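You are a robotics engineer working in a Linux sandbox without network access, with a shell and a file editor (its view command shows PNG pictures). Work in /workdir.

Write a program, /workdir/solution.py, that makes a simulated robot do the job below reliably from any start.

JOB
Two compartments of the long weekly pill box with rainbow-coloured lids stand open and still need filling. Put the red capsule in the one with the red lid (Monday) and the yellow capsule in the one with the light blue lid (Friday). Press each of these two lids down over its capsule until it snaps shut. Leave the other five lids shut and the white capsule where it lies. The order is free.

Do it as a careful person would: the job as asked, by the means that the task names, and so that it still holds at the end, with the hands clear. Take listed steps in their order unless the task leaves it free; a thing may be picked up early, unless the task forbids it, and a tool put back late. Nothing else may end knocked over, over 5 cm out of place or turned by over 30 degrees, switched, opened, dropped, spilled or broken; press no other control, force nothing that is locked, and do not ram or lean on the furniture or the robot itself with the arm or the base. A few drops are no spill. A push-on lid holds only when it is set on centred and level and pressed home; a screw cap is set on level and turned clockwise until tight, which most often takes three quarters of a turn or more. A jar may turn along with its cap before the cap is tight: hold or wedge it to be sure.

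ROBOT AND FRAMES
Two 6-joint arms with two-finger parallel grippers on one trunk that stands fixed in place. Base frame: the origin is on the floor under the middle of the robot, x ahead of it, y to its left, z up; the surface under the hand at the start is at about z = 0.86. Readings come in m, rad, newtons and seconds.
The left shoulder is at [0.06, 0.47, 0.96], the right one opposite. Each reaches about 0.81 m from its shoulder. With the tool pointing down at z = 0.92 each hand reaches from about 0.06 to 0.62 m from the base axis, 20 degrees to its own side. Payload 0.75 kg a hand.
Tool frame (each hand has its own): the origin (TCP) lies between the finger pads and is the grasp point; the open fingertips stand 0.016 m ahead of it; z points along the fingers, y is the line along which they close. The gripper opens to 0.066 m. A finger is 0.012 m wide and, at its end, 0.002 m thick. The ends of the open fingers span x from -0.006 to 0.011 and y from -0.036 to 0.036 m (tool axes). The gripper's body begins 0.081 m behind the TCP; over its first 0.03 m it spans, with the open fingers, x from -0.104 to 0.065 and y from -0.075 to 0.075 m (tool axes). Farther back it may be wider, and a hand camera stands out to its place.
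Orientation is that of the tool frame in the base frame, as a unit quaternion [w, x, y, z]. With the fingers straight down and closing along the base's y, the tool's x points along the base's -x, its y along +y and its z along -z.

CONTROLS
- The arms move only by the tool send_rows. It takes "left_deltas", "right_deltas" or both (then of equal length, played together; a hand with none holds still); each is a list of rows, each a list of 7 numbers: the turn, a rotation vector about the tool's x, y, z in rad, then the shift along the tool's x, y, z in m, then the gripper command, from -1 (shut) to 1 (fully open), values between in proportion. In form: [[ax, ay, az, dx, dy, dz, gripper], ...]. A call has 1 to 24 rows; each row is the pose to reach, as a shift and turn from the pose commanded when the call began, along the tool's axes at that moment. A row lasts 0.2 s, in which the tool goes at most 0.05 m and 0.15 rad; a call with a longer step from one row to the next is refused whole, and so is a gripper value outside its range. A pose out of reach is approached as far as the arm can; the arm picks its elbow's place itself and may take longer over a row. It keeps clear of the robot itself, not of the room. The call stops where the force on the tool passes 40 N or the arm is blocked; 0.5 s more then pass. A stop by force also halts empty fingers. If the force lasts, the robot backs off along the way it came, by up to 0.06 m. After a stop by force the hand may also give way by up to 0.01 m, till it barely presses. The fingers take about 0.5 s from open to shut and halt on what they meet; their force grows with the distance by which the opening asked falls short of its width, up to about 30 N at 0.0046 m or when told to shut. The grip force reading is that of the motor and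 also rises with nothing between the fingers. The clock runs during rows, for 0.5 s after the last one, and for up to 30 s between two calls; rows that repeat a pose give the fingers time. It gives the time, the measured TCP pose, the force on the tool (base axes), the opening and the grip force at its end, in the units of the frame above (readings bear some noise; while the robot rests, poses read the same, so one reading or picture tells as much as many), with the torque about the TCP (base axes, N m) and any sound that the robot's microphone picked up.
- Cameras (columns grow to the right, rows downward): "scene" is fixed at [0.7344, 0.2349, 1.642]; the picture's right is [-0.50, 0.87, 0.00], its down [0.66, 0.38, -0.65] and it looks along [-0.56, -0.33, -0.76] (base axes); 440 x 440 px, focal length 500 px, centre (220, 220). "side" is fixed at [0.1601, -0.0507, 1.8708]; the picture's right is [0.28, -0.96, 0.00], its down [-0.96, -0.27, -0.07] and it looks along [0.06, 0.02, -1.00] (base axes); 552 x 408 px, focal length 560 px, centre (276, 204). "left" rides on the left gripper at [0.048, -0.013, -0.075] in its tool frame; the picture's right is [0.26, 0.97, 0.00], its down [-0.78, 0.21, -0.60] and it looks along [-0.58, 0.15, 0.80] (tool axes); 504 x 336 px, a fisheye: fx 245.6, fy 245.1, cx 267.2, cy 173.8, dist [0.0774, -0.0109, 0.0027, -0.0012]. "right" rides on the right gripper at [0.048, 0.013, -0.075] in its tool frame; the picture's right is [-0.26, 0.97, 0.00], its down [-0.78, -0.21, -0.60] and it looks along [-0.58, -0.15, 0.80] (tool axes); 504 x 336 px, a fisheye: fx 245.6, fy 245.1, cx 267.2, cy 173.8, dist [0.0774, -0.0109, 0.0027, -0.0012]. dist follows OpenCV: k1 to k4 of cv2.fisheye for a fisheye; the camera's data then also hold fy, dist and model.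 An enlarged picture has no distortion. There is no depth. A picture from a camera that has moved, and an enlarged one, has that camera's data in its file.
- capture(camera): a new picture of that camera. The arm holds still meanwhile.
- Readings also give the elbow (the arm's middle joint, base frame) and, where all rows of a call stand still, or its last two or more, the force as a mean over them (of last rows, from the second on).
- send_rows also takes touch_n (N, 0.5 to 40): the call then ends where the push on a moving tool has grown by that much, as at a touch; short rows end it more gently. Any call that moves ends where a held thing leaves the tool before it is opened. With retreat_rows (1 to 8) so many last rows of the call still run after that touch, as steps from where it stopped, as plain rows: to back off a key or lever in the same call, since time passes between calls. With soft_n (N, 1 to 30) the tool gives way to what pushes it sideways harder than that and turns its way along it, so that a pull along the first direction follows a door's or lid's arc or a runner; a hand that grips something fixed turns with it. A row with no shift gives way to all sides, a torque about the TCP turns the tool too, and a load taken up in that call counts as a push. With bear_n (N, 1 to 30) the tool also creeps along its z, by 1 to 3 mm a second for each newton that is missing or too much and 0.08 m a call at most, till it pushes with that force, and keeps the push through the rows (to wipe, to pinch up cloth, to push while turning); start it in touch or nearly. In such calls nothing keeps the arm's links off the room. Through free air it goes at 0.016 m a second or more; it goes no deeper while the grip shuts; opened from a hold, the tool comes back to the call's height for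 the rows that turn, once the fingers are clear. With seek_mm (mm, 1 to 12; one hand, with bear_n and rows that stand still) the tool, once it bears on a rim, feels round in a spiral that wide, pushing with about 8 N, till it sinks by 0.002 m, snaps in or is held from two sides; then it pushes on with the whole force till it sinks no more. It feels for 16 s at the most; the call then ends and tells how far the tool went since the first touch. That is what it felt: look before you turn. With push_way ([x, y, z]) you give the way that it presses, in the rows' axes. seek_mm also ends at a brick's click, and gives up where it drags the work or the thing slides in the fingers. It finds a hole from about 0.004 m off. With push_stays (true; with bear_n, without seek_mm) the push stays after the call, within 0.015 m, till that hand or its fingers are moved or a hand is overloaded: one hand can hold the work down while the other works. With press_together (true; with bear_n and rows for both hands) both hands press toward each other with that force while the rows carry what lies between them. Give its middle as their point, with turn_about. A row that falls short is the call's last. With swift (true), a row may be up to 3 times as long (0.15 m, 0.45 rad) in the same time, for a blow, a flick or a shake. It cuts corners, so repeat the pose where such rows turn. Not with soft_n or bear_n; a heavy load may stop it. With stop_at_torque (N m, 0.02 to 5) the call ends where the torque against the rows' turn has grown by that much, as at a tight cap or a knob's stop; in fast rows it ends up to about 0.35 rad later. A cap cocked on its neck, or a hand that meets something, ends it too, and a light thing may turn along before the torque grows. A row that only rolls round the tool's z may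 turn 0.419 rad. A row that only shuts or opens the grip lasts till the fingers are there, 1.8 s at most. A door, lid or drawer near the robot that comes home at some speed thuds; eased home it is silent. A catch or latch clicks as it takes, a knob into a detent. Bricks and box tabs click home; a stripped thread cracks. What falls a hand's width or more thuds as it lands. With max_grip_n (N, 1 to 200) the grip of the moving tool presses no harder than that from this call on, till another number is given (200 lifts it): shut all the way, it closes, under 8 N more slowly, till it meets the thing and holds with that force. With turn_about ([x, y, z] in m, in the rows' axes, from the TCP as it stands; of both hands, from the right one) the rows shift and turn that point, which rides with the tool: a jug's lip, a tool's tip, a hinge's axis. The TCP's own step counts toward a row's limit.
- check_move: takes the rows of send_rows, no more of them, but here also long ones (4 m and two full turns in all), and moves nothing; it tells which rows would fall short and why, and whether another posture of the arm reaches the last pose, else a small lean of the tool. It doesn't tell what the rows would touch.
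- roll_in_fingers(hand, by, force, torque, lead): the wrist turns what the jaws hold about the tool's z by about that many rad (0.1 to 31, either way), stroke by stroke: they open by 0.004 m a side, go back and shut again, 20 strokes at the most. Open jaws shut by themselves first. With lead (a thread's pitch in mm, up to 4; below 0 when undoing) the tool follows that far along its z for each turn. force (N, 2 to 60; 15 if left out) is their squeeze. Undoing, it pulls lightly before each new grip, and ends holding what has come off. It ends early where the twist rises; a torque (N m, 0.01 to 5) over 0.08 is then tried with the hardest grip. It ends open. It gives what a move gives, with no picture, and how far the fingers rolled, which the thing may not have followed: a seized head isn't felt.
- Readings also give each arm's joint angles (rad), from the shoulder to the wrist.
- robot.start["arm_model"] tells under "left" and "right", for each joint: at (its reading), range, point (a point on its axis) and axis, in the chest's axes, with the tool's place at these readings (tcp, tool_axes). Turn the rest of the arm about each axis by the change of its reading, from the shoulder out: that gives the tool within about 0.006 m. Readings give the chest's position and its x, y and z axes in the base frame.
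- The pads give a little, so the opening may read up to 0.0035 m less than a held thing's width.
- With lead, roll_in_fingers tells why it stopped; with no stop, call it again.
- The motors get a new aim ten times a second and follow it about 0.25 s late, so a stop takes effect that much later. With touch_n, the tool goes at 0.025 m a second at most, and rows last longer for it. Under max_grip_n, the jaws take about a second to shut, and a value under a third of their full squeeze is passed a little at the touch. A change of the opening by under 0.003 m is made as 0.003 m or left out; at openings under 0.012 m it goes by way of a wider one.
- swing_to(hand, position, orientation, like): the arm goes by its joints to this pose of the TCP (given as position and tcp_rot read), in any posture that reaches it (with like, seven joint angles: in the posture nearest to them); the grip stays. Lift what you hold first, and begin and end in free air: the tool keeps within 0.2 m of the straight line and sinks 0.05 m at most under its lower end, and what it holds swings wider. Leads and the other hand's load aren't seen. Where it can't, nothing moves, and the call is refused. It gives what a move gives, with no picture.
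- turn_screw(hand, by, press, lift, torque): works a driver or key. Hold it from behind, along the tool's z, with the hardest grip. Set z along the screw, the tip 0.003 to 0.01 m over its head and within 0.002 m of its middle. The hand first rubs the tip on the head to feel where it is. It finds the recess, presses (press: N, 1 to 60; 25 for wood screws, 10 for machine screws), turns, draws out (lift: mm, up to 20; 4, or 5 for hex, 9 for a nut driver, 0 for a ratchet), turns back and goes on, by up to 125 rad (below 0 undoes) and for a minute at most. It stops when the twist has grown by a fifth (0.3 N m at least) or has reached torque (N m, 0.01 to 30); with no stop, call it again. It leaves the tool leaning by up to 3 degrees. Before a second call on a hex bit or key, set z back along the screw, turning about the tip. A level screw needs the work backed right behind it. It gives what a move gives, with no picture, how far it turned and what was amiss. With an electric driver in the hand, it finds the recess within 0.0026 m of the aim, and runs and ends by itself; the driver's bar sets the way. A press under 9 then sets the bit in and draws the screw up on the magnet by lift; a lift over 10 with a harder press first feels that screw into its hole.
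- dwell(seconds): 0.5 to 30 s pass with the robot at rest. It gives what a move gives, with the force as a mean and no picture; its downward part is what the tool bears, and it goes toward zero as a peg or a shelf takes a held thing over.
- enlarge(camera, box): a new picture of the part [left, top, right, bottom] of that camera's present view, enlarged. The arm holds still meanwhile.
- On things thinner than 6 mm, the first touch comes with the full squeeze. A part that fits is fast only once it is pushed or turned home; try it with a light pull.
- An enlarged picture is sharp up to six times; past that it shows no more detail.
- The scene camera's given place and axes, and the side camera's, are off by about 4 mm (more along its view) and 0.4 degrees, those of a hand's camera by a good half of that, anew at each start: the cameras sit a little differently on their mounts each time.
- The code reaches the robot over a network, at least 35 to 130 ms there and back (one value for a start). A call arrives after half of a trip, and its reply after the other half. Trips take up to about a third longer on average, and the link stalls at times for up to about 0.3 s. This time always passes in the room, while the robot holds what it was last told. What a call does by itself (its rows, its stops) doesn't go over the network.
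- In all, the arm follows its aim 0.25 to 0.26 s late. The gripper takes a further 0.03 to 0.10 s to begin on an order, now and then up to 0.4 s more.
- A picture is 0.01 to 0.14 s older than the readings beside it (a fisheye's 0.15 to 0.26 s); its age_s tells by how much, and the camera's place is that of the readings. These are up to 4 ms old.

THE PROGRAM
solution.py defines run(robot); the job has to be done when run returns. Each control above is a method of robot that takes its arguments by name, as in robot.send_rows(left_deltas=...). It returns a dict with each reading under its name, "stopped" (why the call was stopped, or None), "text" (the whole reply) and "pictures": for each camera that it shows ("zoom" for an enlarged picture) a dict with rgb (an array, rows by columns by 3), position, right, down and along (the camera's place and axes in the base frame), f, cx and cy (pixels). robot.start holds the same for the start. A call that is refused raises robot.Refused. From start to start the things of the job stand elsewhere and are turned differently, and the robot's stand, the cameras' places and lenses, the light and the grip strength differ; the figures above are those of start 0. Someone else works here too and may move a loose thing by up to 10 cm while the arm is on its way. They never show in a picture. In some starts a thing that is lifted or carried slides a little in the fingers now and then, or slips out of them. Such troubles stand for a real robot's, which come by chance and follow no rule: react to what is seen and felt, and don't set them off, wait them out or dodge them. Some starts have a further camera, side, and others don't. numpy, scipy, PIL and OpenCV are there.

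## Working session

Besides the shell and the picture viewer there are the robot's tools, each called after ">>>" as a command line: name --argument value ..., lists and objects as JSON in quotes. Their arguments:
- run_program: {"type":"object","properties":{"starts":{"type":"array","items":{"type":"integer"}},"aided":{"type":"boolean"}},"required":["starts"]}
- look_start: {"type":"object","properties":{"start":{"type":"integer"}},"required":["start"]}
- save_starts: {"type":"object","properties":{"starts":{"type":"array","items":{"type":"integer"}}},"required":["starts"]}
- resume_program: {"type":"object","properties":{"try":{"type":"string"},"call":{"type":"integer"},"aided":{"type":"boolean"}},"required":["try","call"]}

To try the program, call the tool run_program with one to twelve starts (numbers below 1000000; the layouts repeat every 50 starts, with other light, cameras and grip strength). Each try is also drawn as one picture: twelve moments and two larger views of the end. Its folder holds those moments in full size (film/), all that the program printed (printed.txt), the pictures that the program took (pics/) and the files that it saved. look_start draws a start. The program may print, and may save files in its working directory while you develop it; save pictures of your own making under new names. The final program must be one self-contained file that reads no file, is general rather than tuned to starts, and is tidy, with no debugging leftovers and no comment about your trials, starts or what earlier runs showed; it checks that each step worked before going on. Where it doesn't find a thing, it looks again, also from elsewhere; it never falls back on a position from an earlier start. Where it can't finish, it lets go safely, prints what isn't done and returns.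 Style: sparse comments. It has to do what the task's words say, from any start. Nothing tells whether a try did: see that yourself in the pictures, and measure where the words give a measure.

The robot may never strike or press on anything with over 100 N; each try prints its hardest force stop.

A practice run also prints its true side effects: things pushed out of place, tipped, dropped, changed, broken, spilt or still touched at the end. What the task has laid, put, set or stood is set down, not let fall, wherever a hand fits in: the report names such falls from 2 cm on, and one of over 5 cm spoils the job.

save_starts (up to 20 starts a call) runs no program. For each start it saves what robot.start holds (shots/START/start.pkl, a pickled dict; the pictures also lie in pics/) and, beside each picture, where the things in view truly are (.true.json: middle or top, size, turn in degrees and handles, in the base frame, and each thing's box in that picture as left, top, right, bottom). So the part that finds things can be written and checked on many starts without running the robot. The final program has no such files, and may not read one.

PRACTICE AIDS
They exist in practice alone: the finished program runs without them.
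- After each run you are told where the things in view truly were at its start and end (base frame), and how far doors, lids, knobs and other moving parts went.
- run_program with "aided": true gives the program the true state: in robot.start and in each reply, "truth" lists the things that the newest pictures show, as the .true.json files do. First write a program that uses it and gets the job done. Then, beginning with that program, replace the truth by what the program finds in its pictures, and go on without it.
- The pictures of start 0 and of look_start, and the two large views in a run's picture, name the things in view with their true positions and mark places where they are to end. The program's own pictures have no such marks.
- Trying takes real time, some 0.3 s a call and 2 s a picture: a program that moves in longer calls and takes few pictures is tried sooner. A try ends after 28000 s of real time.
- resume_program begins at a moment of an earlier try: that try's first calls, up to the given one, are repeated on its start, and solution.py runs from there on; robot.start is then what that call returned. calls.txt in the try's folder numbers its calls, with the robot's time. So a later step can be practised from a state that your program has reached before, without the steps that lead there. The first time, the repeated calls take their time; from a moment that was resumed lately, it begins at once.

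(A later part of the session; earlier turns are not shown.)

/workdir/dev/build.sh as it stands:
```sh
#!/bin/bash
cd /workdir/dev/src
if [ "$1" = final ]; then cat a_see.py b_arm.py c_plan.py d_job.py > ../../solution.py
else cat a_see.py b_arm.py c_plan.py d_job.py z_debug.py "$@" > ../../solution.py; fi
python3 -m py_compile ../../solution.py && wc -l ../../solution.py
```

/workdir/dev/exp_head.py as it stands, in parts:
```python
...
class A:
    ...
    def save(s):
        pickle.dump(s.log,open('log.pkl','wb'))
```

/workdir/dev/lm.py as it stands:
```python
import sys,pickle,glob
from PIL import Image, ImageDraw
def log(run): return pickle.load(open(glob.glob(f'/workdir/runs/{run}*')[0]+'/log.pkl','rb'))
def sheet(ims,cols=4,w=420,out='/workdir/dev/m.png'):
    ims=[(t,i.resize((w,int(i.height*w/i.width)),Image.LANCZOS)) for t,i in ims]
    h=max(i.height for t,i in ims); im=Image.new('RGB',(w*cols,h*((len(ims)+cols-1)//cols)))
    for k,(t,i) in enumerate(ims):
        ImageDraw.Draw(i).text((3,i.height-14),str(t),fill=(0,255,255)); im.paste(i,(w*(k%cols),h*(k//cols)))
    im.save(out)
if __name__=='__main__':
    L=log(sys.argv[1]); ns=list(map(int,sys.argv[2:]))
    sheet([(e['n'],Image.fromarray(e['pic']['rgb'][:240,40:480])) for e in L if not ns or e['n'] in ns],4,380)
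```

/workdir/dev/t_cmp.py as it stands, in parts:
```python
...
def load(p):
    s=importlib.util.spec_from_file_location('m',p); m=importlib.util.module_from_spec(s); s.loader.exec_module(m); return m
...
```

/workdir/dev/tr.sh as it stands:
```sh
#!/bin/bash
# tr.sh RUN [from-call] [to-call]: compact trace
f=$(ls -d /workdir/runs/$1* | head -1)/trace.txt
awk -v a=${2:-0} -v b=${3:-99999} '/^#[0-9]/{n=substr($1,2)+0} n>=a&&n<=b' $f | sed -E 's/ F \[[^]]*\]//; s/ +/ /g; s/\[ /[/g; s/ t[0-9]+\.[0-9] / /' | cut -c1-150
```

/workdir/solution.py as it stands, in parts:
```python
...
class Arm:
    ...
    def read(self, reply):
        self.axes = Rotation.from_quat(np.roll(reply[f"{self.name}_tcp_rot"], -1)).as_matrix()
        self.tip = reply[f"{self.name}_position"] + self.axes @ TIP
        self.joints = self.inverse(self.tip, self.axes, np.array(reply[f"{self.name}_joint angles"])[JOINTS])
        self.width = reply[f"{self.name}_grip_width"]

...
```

```bash
cd /workdir/runs/022_start49 && python3 - <<'E'
from PIL import Image,ImageDraw
import json
names=['114_right','121_right','128_right','136_right','138_right','140_right']
sheet=Image.new('RGB',(504*2,336*3))
for k,n in enumerate(names):
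    im=Image.open(f'pics/{n}.png').convert('RGB'); ImageDraw.Draw(im).text((5,5),n,fill=(0,255,255)); sheet.paste(im,(504*(k%2),336*(k//2)))
    j=json.load(open(f'pics/{n}.json')); print(n,{k:v for k,v in j.items() if k in('position','along')})
sheet.save('/workdir/dev/m.png')
E
sed -n 88,125p calls.txt | tr '\n' ';'; cat /workdir/dev/src/z_debug.py
```

```text
114_right {'position': [0.3478, -0.1002, 0.9506], 'along': [0.4013, -0.4458, -0.8001]}
121_right {'position': [0.4707, -0.069, 1.0531], 'along': [-0.2945, 0.0922, -0.9512]}
128_right {'position': [0.4866, -0.0626, 0.9945], 'along': [-0.3043, 0.109, -0.9463]}
136_right {'position': [0.464, -0.0676, 1.0571], 'along': [-0.3071, 0.1084, -0.9454]}
138_right {'position': [0.4683, -0.0682, 1.0529], 'along': [-0.3091, 0.1276, -0.9425]}
140_right {'position': [0.4876, -0.1181, 1.0748], 'along': [-0.308, 0.1285, -0.9427]}
88 124.6 s send_rows;89 125.8 s send_rows;90 125.8 s capture;91 127.2 s send_rows;92 127.3 s capture;93 129.1 s send_rows;94 129.1 s capture;95 131.3 s send_rows;96 133.7 s send_rows;97 139.3 s send_rows;98 143.2 s send_rows;99 143.3 s capture;100 144.7 s send_rows;101 146.9 s send_rows;102 148.0 s send_rows;103 149.2 s send_rows;104 150.3 s send_rows;105 150.4 s capture;106 151.8 s send_rows;107 153.6 s send_rows;108 155.6 s send_rows;109 158.1 s send_rows;110 164.1 s send_rows;111 164.1 s capture;112 165.7 s send_rows;113 165.7 s capture;114 167.6 s send_rows;115 167.6 s capture;116 169.5 s send_rows;117 169.6 s capture;118 171.3 s send_rows;119 171.3 s capture;120 176.8 s send_rows;121 181.2 s send_rows;122 181.2 s capture;123 181.3 s capture;124 183.8 s send_rows;125 183.8 s capture;

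# ---- development wrapper
import pickle as _pickle, traceback as _tb
np.set_printoptions(precision=1, suppress=True, linewidth=200)
_LOG, _STATE = [], dict(n=0, truth=None, depth=0)


def _mm(v):
    return np.round(np.asarray(v, float) * 1000, 1)


def _wrap(cls, name, show):
    if not hasattr(cls, name):
        return
    inner = getattr(cls, name)

    def outer(self, *a, **k):
        try:
            out = inner(self, *a, **k)
        except Exception as e:
            print(f"   !{name}: {type(e).__name__} {e}")
            raise
        show(self, out, *a, **k)
        return out
    setattr(cls, name, outer)


def _follow(arm, out, tips, *a, **k):
    r = arm.reply
    extra = [l for l in r["text"].splitlines() if not l.startswith(("clock", "left", "right", "chest"))]
    lid = [(t["name"][:3], t["now"]) for t in r.get("truth") or [] if t["name"] in ("monday lid", "friday lid")]
    print(f"#{_STATE['n']} t{r['clock']} {arm.name[0]} to {_mm(tips[-1])} err {_mm(arm.tip - tips[-1])} F {r[arm.name + '_force']} w {arm.width}", *extra)


def _look(arm, view):
    r = _STATE["reply"]
    _LOG.append(dict(n=_STATE["n"], arm=arm.name, pic=r["pictures"][arm.name], origin=view.origin, axes=view.axes, tip=arm.tip, tool=arm.axes,
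                     skew=arm.skew, truth=r.get("truth"), box=None if _STATE["job"].box is None else (_STATE["job"].box.origin, _STATE["job"].box.axes),
                     stack=[f.name for f in _tb.extract_stack() if f.name != "outer"][-4:-1]))
    if r.get("truth"):
        (lambda *a: a[1:] and print(*a))("      truth", *[f"{t['name'][:4]} {_mm(t['centre'])} y{t['yaw']} t{t['tilt']}" if "yaw" in t else f"{t['name'][:3]}lid {t['now']}"
                               for t in r["truth"] if t["name"] in ("iron capsule", "fish oil capsule", "weekly pill box", "monday lid", "friday lid")
                               and _STATE.get(t["name"]) != (_STATE.update({t["name"]: str({k: v for k, v in t.items() if k != "box"})}) or _STATE[t["name"]])])


def _ang(axes):
    return None if axes is None else np.degrees(Rotation.from_matrix(axes * [-1, 1, -1]).as_euler("ZXY")).round()


_wrap(Arm, "follow", _follow)
_wrap(Arm, "look", _look)
_wrap(Arm, "grip", lambda arm, out, o: print(f"#{_STATE['n']} grip {o} w {arm.width} f {arm.reply[arm.name + '_finger_force']}"))
_wrap(Job, "survey_capsule", lambda job, c, dose: print("== survey", dose.colour, c and (_mm(c.centre), round(np.degrees(c.yaw)), round(float(c.quality), 2))))
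_wrap(Job, "survey_box", lambda job, c: print("== box", _mm(job.box.origin), round(np.degrees(job.box.yaw), 1)))


def _wrapf(name, show):
    inner = globals()[name]

    def outer(*a, **k):
        out = inner(*a, **k)
        show(out, *a, **k)
        return out
    globals()[name] = outer


_wrapf("lid_angle", lambda out, view, box, day: print("   lid angle", day, out and round(np.degrees(out))))
_wrapf("lies_in", lambda out, *a: print("   lies in", out))
_wrapf("find_box", lambda out, *a: print("   box support", out and out.support))
_wrapf("find_capsules", lambda out, view, dose, *a: view.dist is None and print(f"   #{_STATE['n']} f{view.focal[0]:.0f}", *[f"{_mm(c.centre[:2])} q{c.quality:.2f}" for c in out[:4]]))
for _name in ("pick", "lay_down", "insert", "swing_lid", "press_lid"):
    _wrap(Job, _name, lambda job, out, *a, _name=_name: print("== done", _name, out if out is not None else ""))
_wrap(Job, "spot", lambda job, c, arm, *a: print(f"#{_STATE['n']} spot", _mm(c.centre), "rel", _mm((c.centre - arm.tip) @ arm.axes), round(np.degrees(c.yaw)), f"q {c.quality:.2f}"))
_wrap(Job, "see_box", lambda job, off, arm, *a, **k: print(f"#{_STATE['n']} box", _mm(job.box.origin), round(np.degrees(job.box.yaw), 1), "off", off and _mm(off), "skew", np.degrees(turn_vector(arm.skew))))
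_wrap(Job, "travel", lambda job, out, plan, *a: print(f"   plan {plan.cost:.1f}", _ang(plan.axes[0])))
_wrap(Arm, "press", lambda arm, out, f, *a: print(f"#{_STATE['n']} press {f:.0f} tip {_mm(arm.tip)} F {arm.reply[arm.name + '_force']} clicks {arm.clicks}"))


class _Proxy:
    def __init__(self, robot):
        self._robot, self.start = robot, robot.start
        if globals().get("_NOSIDE"):
            self.start = dict(robot.start, pictures={k: v for k, v in robot.start["pictures"].items() if k != "side"})

    def __getattr__(self, name):
        inner = getattr(self._robot, name)
        if isinstance(inner, type):
            return inner

        def call(*a, **k):
            _STATE["n"] += 1
            _STATE["reply"] = inner(*a, **k)
            return _STATE["reply"]
        return call


_run, _init, _read = run, Job.__init__, Arm.read


def _arm_read(arm, reply):
    arm.reply = reply
    _read(arm, reply)


Arm.read = _arm_read


def _job_init(self, robot):
    _STATE["job"] = self
    _init(self, robot)


Job.__init__ = _job_init


def run(robot):
    import contextlib, io
    text = io.StringIO()
    try:
        with contextlib.redirect_stdout(text):
            _run(_Proxy(robot))
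    except Exception:
        text.write(_tb.format_exc())
        print(_tb.format_exc()[-150:])
    open("trace.txt", "w").write(text.getvalue())
    print(*[l[:150] for l in text.getvalue().splitlines() if not l.startswith(("#", " ", "=", "Monday: the", "Friday: the"))][-8:], sep="\n")
    _pickle.dump(_LOG, open("log.pkl", "wb"))
```

View /workdir/dev/m.png

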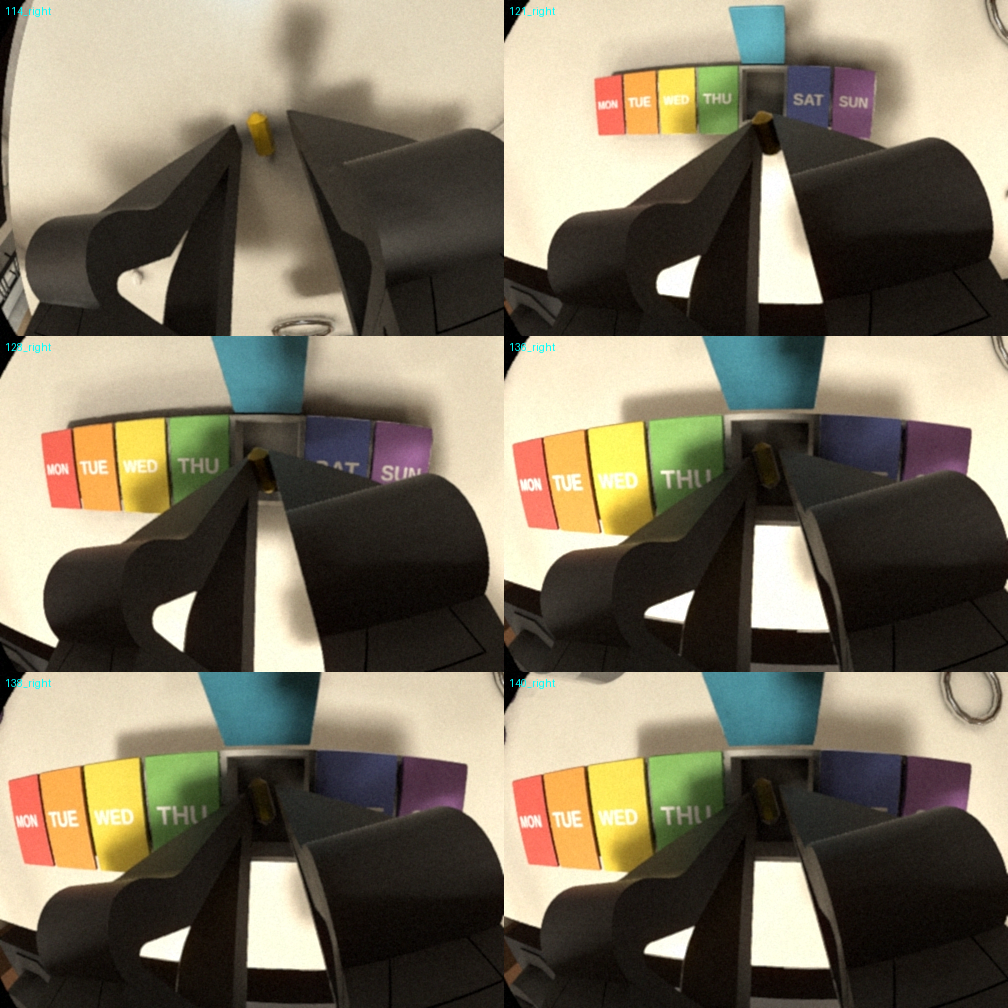

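```bash
cd /workdir/dev && cp ../solution.py final_v1.py && ./build.sh && cat > t_rel.py <<'E'
import glob,re,os,numpy as np
def vec(s): return np.array(s.replace(',',' ').split(),float)
for d in sorted(glob.glob('/workdir/runs/01[1-9]*')+glob.glob('/workdir/runs/0[2-9]*')):
    if not os.path.exists(d+'/trace.txt'): continue
    L=open(d+'/trace.txt').read().splitlines(); plan=box=None; last=None
    for l in L:
        m=re.match(r'\s+plan (\S+) \[(.*?)\]',l)
        if m: plan=vec(m[2])
        m=re.match(r'#\d+ box \[(.*?)\] (\S+)',l)
        if m: box=(vec(m[1]),float(m[2]))
        m=re.match(r'#\d+ t\S+ \w to \[(.*?)\] err \[(.*?)\].* w (\S+)',l)
        if m: last=(vec(m[1]),vec(m[2]),float(m[3]))
        m=re.match(r'#(\d+) grip 0.0125 w (\S+)',l)
        if m: print(os.path.basename(d),m[1],'relyaw',round((plan[0]-box[1]+90)%180-90),'roll/pitch',plan[1:],'z',round(last[0][2]+last[1][2]-box[0][2],1),'held',last[2],'w',m[2])
E
python3 t_rel.py | awk '{print}' | sed 's/  */ /g' | sort -k4,4n | awk '{y=$4<0?-$4:$4; if(y<50) print}'; python3 t_rel.py | wc -l;  python3 t_rel.py | awk '{print $NF}' | sort | uniq -c | tr '\n' ' '
```

```text
1175 ../../solution.py
021_start65017 33 relyaw -15 roll/pitch [20. 20.] z 15.7 held 0.007 w 0.0126
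016_start29 51 relyaw 0 roll/pitch [ 0. 10.] z 12.1 held 0.007 w 0.0128
116
      1 0.0101       1 0.0112       1 0.0116       2 0.0118       4 0.0119      14 0.012       2 0.0121       9 0.0122      13 0.0123       5 0.0124      13 0.0125       5 0.0126       9 0.0127       7 0.0128      22 0.0129       8 0.013 
```

>>> run_program --starts '[49]' --aided true

```text
start 49: the program ran to its end; ended at 189 s after 122 calls; force stops 0; side effects: none; picture: runs/023_start49/film.png
truly, at the start (base frame, m): iron capsule middle [0.374, 0.079, 0.864], turned -99.0 degrees; monday compartment top [0.488, 0.061, 0.863], turned -94.0 degrees; monday lid middle [0.521, 0.058, 0.904], turned to 120.0 degrees (shut 0.0, open 120.0); fish oil capsule middle [0.379, -0.139, 0.864], turned -55.0 degrees; friday compartment top [0.48, -0.059, 0.863], turned -94.0 degrees; friday lid middle [0.513, -0.061, 0.904], turned to 120.0 degrees (shut 0.0, open 120.0); sunday lid middle [0.473, -0.119, 0.884], turned to -0.0 degrees (shut 0.0, open 120.0); magnesium capsule middle [0.39, -0.3, 0.864], turned -90.0 degrees; saturday lid middle [0.475, -0.089, 0.884], turned to -0.0 degrees (shut 0.0, open 120.0); tuesday lid middle [0.483, 0.031, 0.884], turned to -0.0 degrees (shut 0.0, open 120.0); thursday lid middle [0.479, -0.029, 0.884], turned to -0.0 degrees (shut 0.0, open 120.0); wednesday lid middle [0.481, 0.001, 0.884], turned to -0.0 degrees (shut 0.0, open 120.0); weekly pill box middle [0.482, -0.029, 0.871], turned -94.0 degrees; silver bangle middle [0.565, -0.28, 0.864], turned -90.0 degrees; right glasses arm middle [0.616, -0.143, 0.873], turned to -0.0 degrees (shut 0.0, open 88.0); pair of glasses middle [0.61, -0.14, 0.866], turned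 -78.0 degrees
truly, at the end (base frame, m): iron capsule middle [0.479, 0.061, 0.867], turned -163.0 degrees; monday compartment top [0.479, 0.062, 0.863], turned -92.0 degrees; monday lid middle [0.476, 0.062, 0.884], turned to -0.0 degrees (shut 0.0, open 120.0); fish oil capsule middle [0.478, -0.056, 0.867], turned -164.0 degrees; friday compartment top [0.475, -0.058, 0.863], turned -92.0 degrees; friday lid middle [0.472, -0.058, 0.884], turned to -0.0 degrees (shut 0.0, open 120.0); magnesium capsule middle [0.39, -0.3, 0.864], turned -90.0 degrees; gel brush middle [0.555, -0.482, 0.865], turned -86.0 degrees; wax pot middle [0.582, 0.5, 0.889], turned -90.0 degrees; electric nail file middle [0.581, -0.652, 0.87], turned 70.0 degrees; press-on nail stand middle [0.62, -0.42, 0.87], turned -96.0 degrees; silver bangle middle [0.565, -0.28, 0.864], turned -90.0 degrees; heated hair roller middle [0.585, 0.285, 0.891], turned -90.0 degrees
truly, parts that move: monday lid turns from 0 (shut) to 120 (open) degrees: 120 at the start, -0 to 120 on the way, -0 at the end; friday lid turns from 0 (shut) to 120 (open) degrees: 120 at the start, -0 to 120 on the way, -0 at the end; sunday lid turns from 0 (shut) to 120 (open) degrees: -0 at the start, -0 to -0 on the way, -0 at the end; saturday lid turns from 0 (shut) to 120 (open) degrees: -0 at the start, -0 to -0 on the way, -0 at the end; tuesday lid turns from 0 (shut) to 120 (open) degrees: -0 at the start, -0 to -0 on the way, -0 at the end; thursday lid turns from 0 (shut) to 120 (open) degrees: -0 at the start, -0 to -0 on the way, -0 at the end; wednesday lid turns from 0 (shut) to 120 (open) degrees: -0 at the start, -0 to -0 on the way, -0 at the end; right glasses arm turns from 0 (shut) to 88 (open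) degrees: -0 at the start, -0 to -0 on the way, -0 at the end
Setback: the left hand is held up.
```

```bash
cd /workdir/dev && ./tr.sh 023_start49 9 64 | grep -v truth; python3 t_rel.py | tail -2;  python3 t_rel.py | awk '{print $4}' | sort -n | uniq -c | awk '{printf "%s:%s ",$2,$1}'; echo; python3 t_rel.py | sed 's/.* z //' | awk '{print int($1)}' | sort -n | uniq -c | tr '\n' ' '
```

```text
#9 l to [376.2 79.4 955. ] err [-8.2 -6.8 -6.2] w 0.0542
#10 l to [376.2 79.4 955. ] err [-1.2 -0.7 -0.7] w 0.0542
 plan 0.2 [-78. 0. 0.]
#11 spot [367.4 79. 863.7] rel [1.9 -6.8 90.6] 101 q 0.95
#12 l to [367.5 79.1 899.7] err [-2. -0.4 -1.6] w 0.0273
#13 l to [367.5 79.1 899.7] err [0.8 0.6 0.7] w 0.0214
#14 spot [370.2 80.4 863.7] rel [0.4 2.2 36.7] 102 q 0.95
#15 l to [370.2 80.4 874.7] err [0.2 -0.3 0.9] w 0.0214
#16 spot [371.4 81.3 863.7] rel [1. 1.2 11.9] 103 q 0.93
#17 l to [371.4 81.3 858. ] err [0. -0.1 1.6] w 0.0214
#18 l to [371.4 81.3 855. ] err [0.4 -0.1 4.5] w 0.0217
#19 spot [372.6 82. 863.1] rel [0.5 1. -3.6] 103 q 0.53
#20 grip 0 w 0.0068 f 22.3
#21 l to [368.3 79.4 955. ] err [0.3 0.2 0.1] w 0.0068
== done pick 
#22 l to [472.3 65.2 955. ] err [-0.8 0.2 -3.5] w 0.0068
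 plan 4.3 [161. 0. 20.]
 box support 172
#23 box [480.3 -25.1 857.1] -95.1 off 9.4 skew [0.7 -2.7 0. ]
#24 l to [466.1 77.6 955. ] err [0.8 -0.4 3.2] w 0.0068
 plan 7.3 [175. 10. 20.]
#25 l to [488.3 64.5 892.1] err [-1.6 0.7 -2.3] w 0.0068
#26 l to [488.3 64.5 892.1] err [1. -0.1 0.8] w 0.0068
 box support 106
#27 box [482.2 -24.6 859. ] -94.3 off 2.5 skew [0.9 -2.4 -0. ]
#28 l to [489. 65.2 887. ] err [0.3 -0.6 0.7] w 0.0068
#29 l to [489. 65.2 871. ] err [-0.1 -0.5 -0.6] w 0.0068
#30 grip 0.0125 w 0.0121 f 0.0
#31 l to [467.6 80.8 955. ] err [0.5 -0.9 3.3] w 0.013
== done insert 
#32 grip 0.055 w 0.0549 f 0.0
 box support 166
#33 box [480.6 -21.6 858.9] -94.9 off 3.6 skew [0.9 -2.3 -0. ]
 lies in True
#34 l to [511. 77.4 955. ] err [-0.8 1.1 -4.7] w 0.0549
 plan 19.0 [-95. 15. -10.]
 box support 133
#35 box [479.4 -21.1 860.6] -95.6 off 2.1 skew [1.2 -2.2 -0. ]
#36 l to [511.3 77.2 955. ] err [0.6 0.6 -0.6] w 0.0487
 plan 17.4 [-96. 15. -10.]
#37 l to [526.2 64.8 895.1] err [0.5 -0.8 8.9] w 0.0487
#38 l to [526.2 64.8 895.1] err [1.5 -1.7 8.7] w 0.0487
#39 l to [526.2 64.8 895.1] err [1.6 -1.2 8.5] w 0.0487
#40 l to [526.2 64.8 895.1] err [1.7 -1. 8.3] w 0.0487
 !swing_lid: Trouble the left hand is held up
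Setback: the left hand is held up.
#41 l to [516.5 75.7 955. ] err [-1.4 1. -11.5] w 0.0487
#42 l to [511.3 77.2 955. ] err [-0.9 0.3 -2.7] w 0.0549
 plan 17.4 [-96. 15. -10.]
 box support 133
#43 box [479.2 -21.2 860.1] -95.6 off 0.6 skew [1.3 -2.1 -0. ]
#44 l to [511.1 77.2 955. ] err [-0.3 -0.3 -0.4] w 0.0487
 plan 18.1 [-96. 15. -10.]
#45 l to [526.1 64.7 894.5] err [0.8 -3.4 2.2] w 0.0487
#46 l to [526.1 64.7 894.5] err [-1.9 3.5 -3. ] w 0.0487
#47 l to [526.1 64.7 894.5] err [-2.1 1.4 -16. ] w 0.0487
#48 l to [526.1 64.7 894.5] err [-1.7 -0.8 -1.9] w 0.0487
 box support 108
#49 box [480.1 -21.9 858.6] -95.4 off 1.8 skew [1.7 -2.1 -0. ]
#50 l to [526.6 64.1 893.1] err [-1.5 -0.3 -4. ] w 0.0487
#51 l to [526.6 64.1 893.1] err [0.5 -1.5 1.8] w 0.0487
#52 l to [526.6 64.1 893.1] err [0.6 0.1 1.7] w 0.0487
#53 grip 0.029870057642685435 w 0.0307 f 0.0
#54 l to [516.5 65.1 901.4] err [2.3 0.4 5.9] w 0.031
#55 grip 0.049870057642685435 w 0.0499 f 0.0
#56 l to [464.1 85.9 955. ] err [1.4 -0.5 6.7] w 0.0499
== done swing_lid 
#57 l to [452.8 97.7 955. ] err [0.2 1.2 -0.1] w 0.0549
 plan 3.0 [-95. 20. -20.]
 box support 157
#58 box [480.1 -22.2 862.1] -93.6 off 4.8 skew [1.4 -1.8 -0. ]
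 lid angle 0 98
#59 l to [450.5 95.1 955. ] err [0.4 1.3 0. ] w 0.04
 plan 2.7 [-94. 20. -20.]
#60 l to [526.7 65.1 949.1] err [-1.4 0.7 -7.4] w 0.0099
#61 l to [526.7 65.1 924.1] err [1.1 -0.2 2. ] w 0.0
#62 l to [472.5 68.5 890. ] err [-0.5 -1.8 1.7] w 0.0
#63 l to [472.5 68.5 886. ] err [0.3 -1.8 3.9] w 0.0
#64 press 8 tip [471.7 67.5 888.7] clicks 0
023_start49 30 relyaw 89 roll/pitch [10. 20.] z 11.4 held 0.0068 w 0.0121
023_start49 97 relyaw -75 roll/pitch [ 0. 20.] z 12.4 held 0.0071 w 0.0115
-90:52 -89:15 -75:1 -60:1 -15:1 0:1 74:3 89:10 90:34 
      1 8       3 10      34 11      54 12      17 13       5 14       2 15       2 16 
```

```bash
cd /workdir/dev && grep -E "^#(3[4-9]|4[0-9]|5[0-6]) " ../runs/023_start49/trace.txt | cut -c1-170; python3 - <<'E'
from PIL import Image
import glob
from lm import *
L=log('023_start49')
ims=[(e['n'],Image.fromarray(e['pic']['rgb'])) for e in L if e['n'] in (35,49)]
ims+=[(f,Image.open('/workdir/runs/022_start49/'+f).convert('RGB')) for f in ('film/03_73s.png','pics/004_side.png')]
sheet(ims,2,560)
E
```

```text
#34 t50.2 l to [511.   77.4 955. ] err [-0.8  1.1 -4.7] F [-24.2, 19.4, -8.5] w 0.0549
#35 box [479.4 -21.1 860.6] -95.6 off 2.1 skew [ 1.2 -2.2 -0. ]
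#36 t52.0 l to [511.3  77.2 955. ] err [ 0.6  0.6 -0.6] F [1.9, -1.9, -6.2] w 0.0487
#37 t54.2 l to [526.2  64.8 895.1] err [ 0.5 -0.8  8.9] F [-18.3, 16.3, 4.6] w 0.0487
#38 t55.3 l to [526.2  64.8 895.1] err [ 1.5 -1.7  8.7] F [-10.3, 10.0, 7.9] w 0.0487
#39 t56.7 l to [526.2  64.8 895.1] err [ 1.6 -1.2  8.5] F [-8.8, 5.9, 12.7] w 0.0487
#40 t57.8 l to [526.2  64.8 895.1] err [ 1.7 -1.   8.3] F [-5.3, 2.6, 17.8] w 0.0487
#41 t59.8 l to [516.5  75.7 955. ] err [ -1.4   1.  -11.5] F [5.3, -4.7, -5.3] w 0.0487
#42 t61.0 l to [511.3  77.2 955. ] err [-0.9  0.3 -2.7] F [25.3, -20.7, 5.6] w 0.0549
#43 box [479.2 -21.2 860.1] -95.6 off 0.6 skew [ 1.3 -2.1 -0. ]
#44 t62.7 l to [511.1  77.2 955. ] err [-0.3 -0.3 -0.4] F [4.9, -5.0, -4.2] w 0.0487
#45 t65.1 l to [526.1  64.7 894.5] err [ 0.8 -3.4  2.2] F [-9.3, 6.8, 10.5] w 0.0487
#46 t66.2 l to [526.1  64.7 894.5] err [-1.9  3.5 -3. ] F [26.0, -22.5, 1.6] w 0.0487
#47 t67.4 l to [526.1  64.7 894.5] err [ -2.1   1.4 -16. ] F [-25.0, 22.0, -3.1] w 0.0487
#48 t68.8 l to [526.1  64.7 894.5] err [-1.7 -0.8 -1.9] F [4.8, -3.7, -6.0] w 0.0487
#49 box [480.1 -21.9 858.6] -95.4 off 1.8 skew [ 1.7 -2.1 -0. ]
#50 t70.0 l to [526.6  64.1 893.1] err [-1.5 -0.3 -4. ] F [-26.2, 20.3, -3.8] w 0.0487
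#51 t71.3 l to [526.6  64.1 893.1] err [ 0.5 -1.5  1.8] F [19.6, -17.7, -0.4] w 0.0487
#52 t72.5 l to [526.6  64.1 893.1] err [0.6 0.1 1.7] F [6.3, -7.1, 7.5] w 0.0487
#53 grip 0.029870057642685435 w 0.0307 f 0.0
#54 t78.8 l to [516.5  65.1 901.4] err [2.3 0.4 5.9] F [11.6, -16.9, -3.6] w 0.031
#55 grip 0.049870057642685435 w 0.0499 f 0.0
#56 t83.2 l to [464.1  85.9 955. ] err [ 1.4 -0.5  6.7] F [10.9, -14.6, -3.2] w 0.0499
```

View /workdir/dev/m.png

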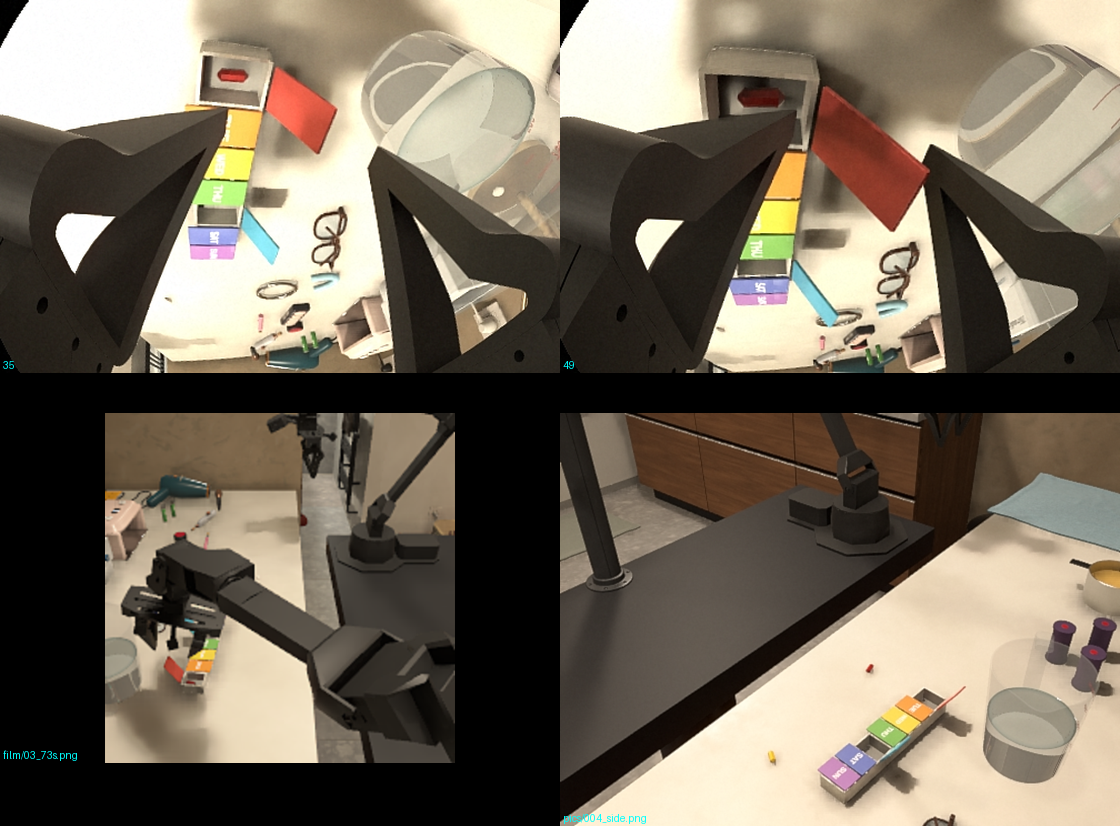

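>>> save_starts --starts '[40,41,42,43,44,45,46,47,48,49]'

```text
shots/40: start.pkl, pics/000_scene.true.json, pics/000_right.true.json, pics/000_left.true.json, pics/000_side.true.json
shots/41: start.pkl, pics/000_scene.true.json, pics/000_right.true.json, pics/000_left.true.json, pics/000_side.true.json
shots/42: start.pkl, pics/000_scene.true.json, pics/000_right.true.json, pics/000_left.true.json, pics/000_side.true.json
shots/43: start.pkl, pics/000_scene.true.json, pics/000_right.true.json, pics/000_left.true.json, pics/000_side.true.json
shots/44: start.pkl, pics/000_scene.true.json, pics/000_right.true.json, pics/000_left.true.json, pics/000_side.true.json
shots/45: start.pkl, pics/000_scene.true.json, pics/000_right.true.json, pics/000_left.true.json, pics/000_side.true.json
shots/46: start.pkl, pics/000_scene.true.json, pics/000_right.true.json, pics/000_left.true.json, pics/000_side.true.json
shots/47: start.pkl, pics/000_scene.true.json, pics/000_right.true.json, pics/000_left.true.json, pics/000_side.true.json
shots/48: start.pkl, pics/000_scene.true.json, pics/000_right.true.json, pics/000_left.true.json, pics/000_side.true.json
shots/49: start.pkl, pics/000_scene.true.json, pics/000_right.true.json, pics/000_left.true.json, pics/000_side.true.json
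```

```bash
cd /workdir/dev && cat t_room.py; cat util.py; cat t_plan.py; ls ../shots | tr '\n' ' '
```

```text
import sys,os; sys.path.insert(0,'src')
from util import *
exec(''.join(open(f'src/{f}.py').read() for f in ('a_see','b_arm','c_plan')))
out=[]
for s in range(40):
    d,T=load(s); m=np.array(T['monday compartment']['top']); f=np.array(T['friday compartment']['top']); c=m+(f-m)*0.75; yaw=np.radians(T['monday compartment']['yaw'])
    b=Box(at_height(c,COUNTER),turn(yaw*UP))
    out+=[round(1000*float(room(b,{0,4},np.array(T[n]['centre'])))) for n in ('iron capsule','fish oil capsule')]
print([(i//2,v) for i,v in enumerate(out) if v<38])
import pickle, json, glob, numpy as np
def load(s):
    d=pickle.load(open(f'/workdir/shots/{s}/start.pkl','rb'))
    T={}
    for f in glob.glob(f'/workdir/shots/{s}/pics/*.true.json'):
        for t in json.load(open(f))['things']:
            T.setdefault(t['name'],t)
    return d,T
import sys,time
from util import *
exec(''.join(open(f'src/{f}.py').read() for f in ('a_see','b_arm','c_plan')))
class R: pass
def ang(p):
    if p.axes is None: return '      --          '
    y,r,pi=np.degrees(Rotation.from_matrix(p.axes[0]*[-1,1,-1]).as_euler('ZXY')); return f'{p.arm.name[0]}{p.cost:5.1f} {y:4.0f} {r:3.0f} {pi:3.0f}'
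t0=time.time()
for s in range(40):
    d,T=load(s); r=R(); r.start=d
    arms=[Arm(r,'left'),Arm(r,'right')]
    yaw=np.radians(T['monday compartment']['yaw']); A=turn(yaw*UP)
    box=Box(np.array([*T['monday compartment']['top'][:2],0.86])+A@[0.09,0,0],A)
    P=[cheapest(f(a,box,dose.day,{0,4}) for a in arms) for dose in DOSES for f in (plan_swing,plan_press)]
    if max(p.cost for p in P)>4: print(s,round(np.degrees(yaw)),' | '.join(map(ang,P)))
print(time.time()-t0)
0 1 10 100026 10023 1038 11 12 13 135 14 15 16 17 18 19 2 20 200007 20004 2089 21 22 23 24 25 26 27 28 286 29 3 30 31 32 33 333318 34 35 36 37 38 39 4 40 41 42 43 44 45 456729 46 47 48 49 5 5001 50015 537 6 600010 7 7012 777721 8 84 888832 9 912303 999914 
```

```bash
cd /workdir/dev && python3 - <<'E'
from util import *
seen={}
for s in range(50):
    d,T=load(s)
    off=np.array(T['magnesium capsule']['centre'])[:2]-[0.34,-0.3] if 'magnesium capsule' in T else None
    if off is None: print('no mg',s); continue
    for n,t in T.items():
        if 'centre' in t and 'size' in t and not any(k in n for k in('lid','capsule','compartment','pill')):
            seen.setdefault(n,(np.round(np.array(t['centre'])-[*off,0],3).tolist(),t['size'],t.get('yaw')))
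for n,v in seen.items(): print(n,v)
print(load(49)[1].get('water jug'))
E
```

```text
heated hair roller ([0.535, 0.285, 0.891], [0.034, 0.034, 0.062], -90.0)
water jug ([0.57, 0.08, 0.932], [0.173, 0.12, 0.145], 110.0)
silver bangle ([0.515, -0.28, 0.864], [0.075, 0.075, 0.013], -90.0)
gel brush ([0.505, -0.482, 0.865], [0.144, 0.012, 0.01], -86.0)
night mouth guard ([0.594, -0.259, 0.866], [0.065, 0.05, 0.017], -70.0)
wax pot ([0.532, 0.5, 0.889], [0.1, 0.134, 0.058], -90.0)
press-on nail stand ([0.57, -0.42, 0.87], [0.1, 0.036, 0.02], -96.0)
pair of glasses ([0.56, -0.14, 0.866], [0.132, 0.036, 0.012], -78.0)
None
```

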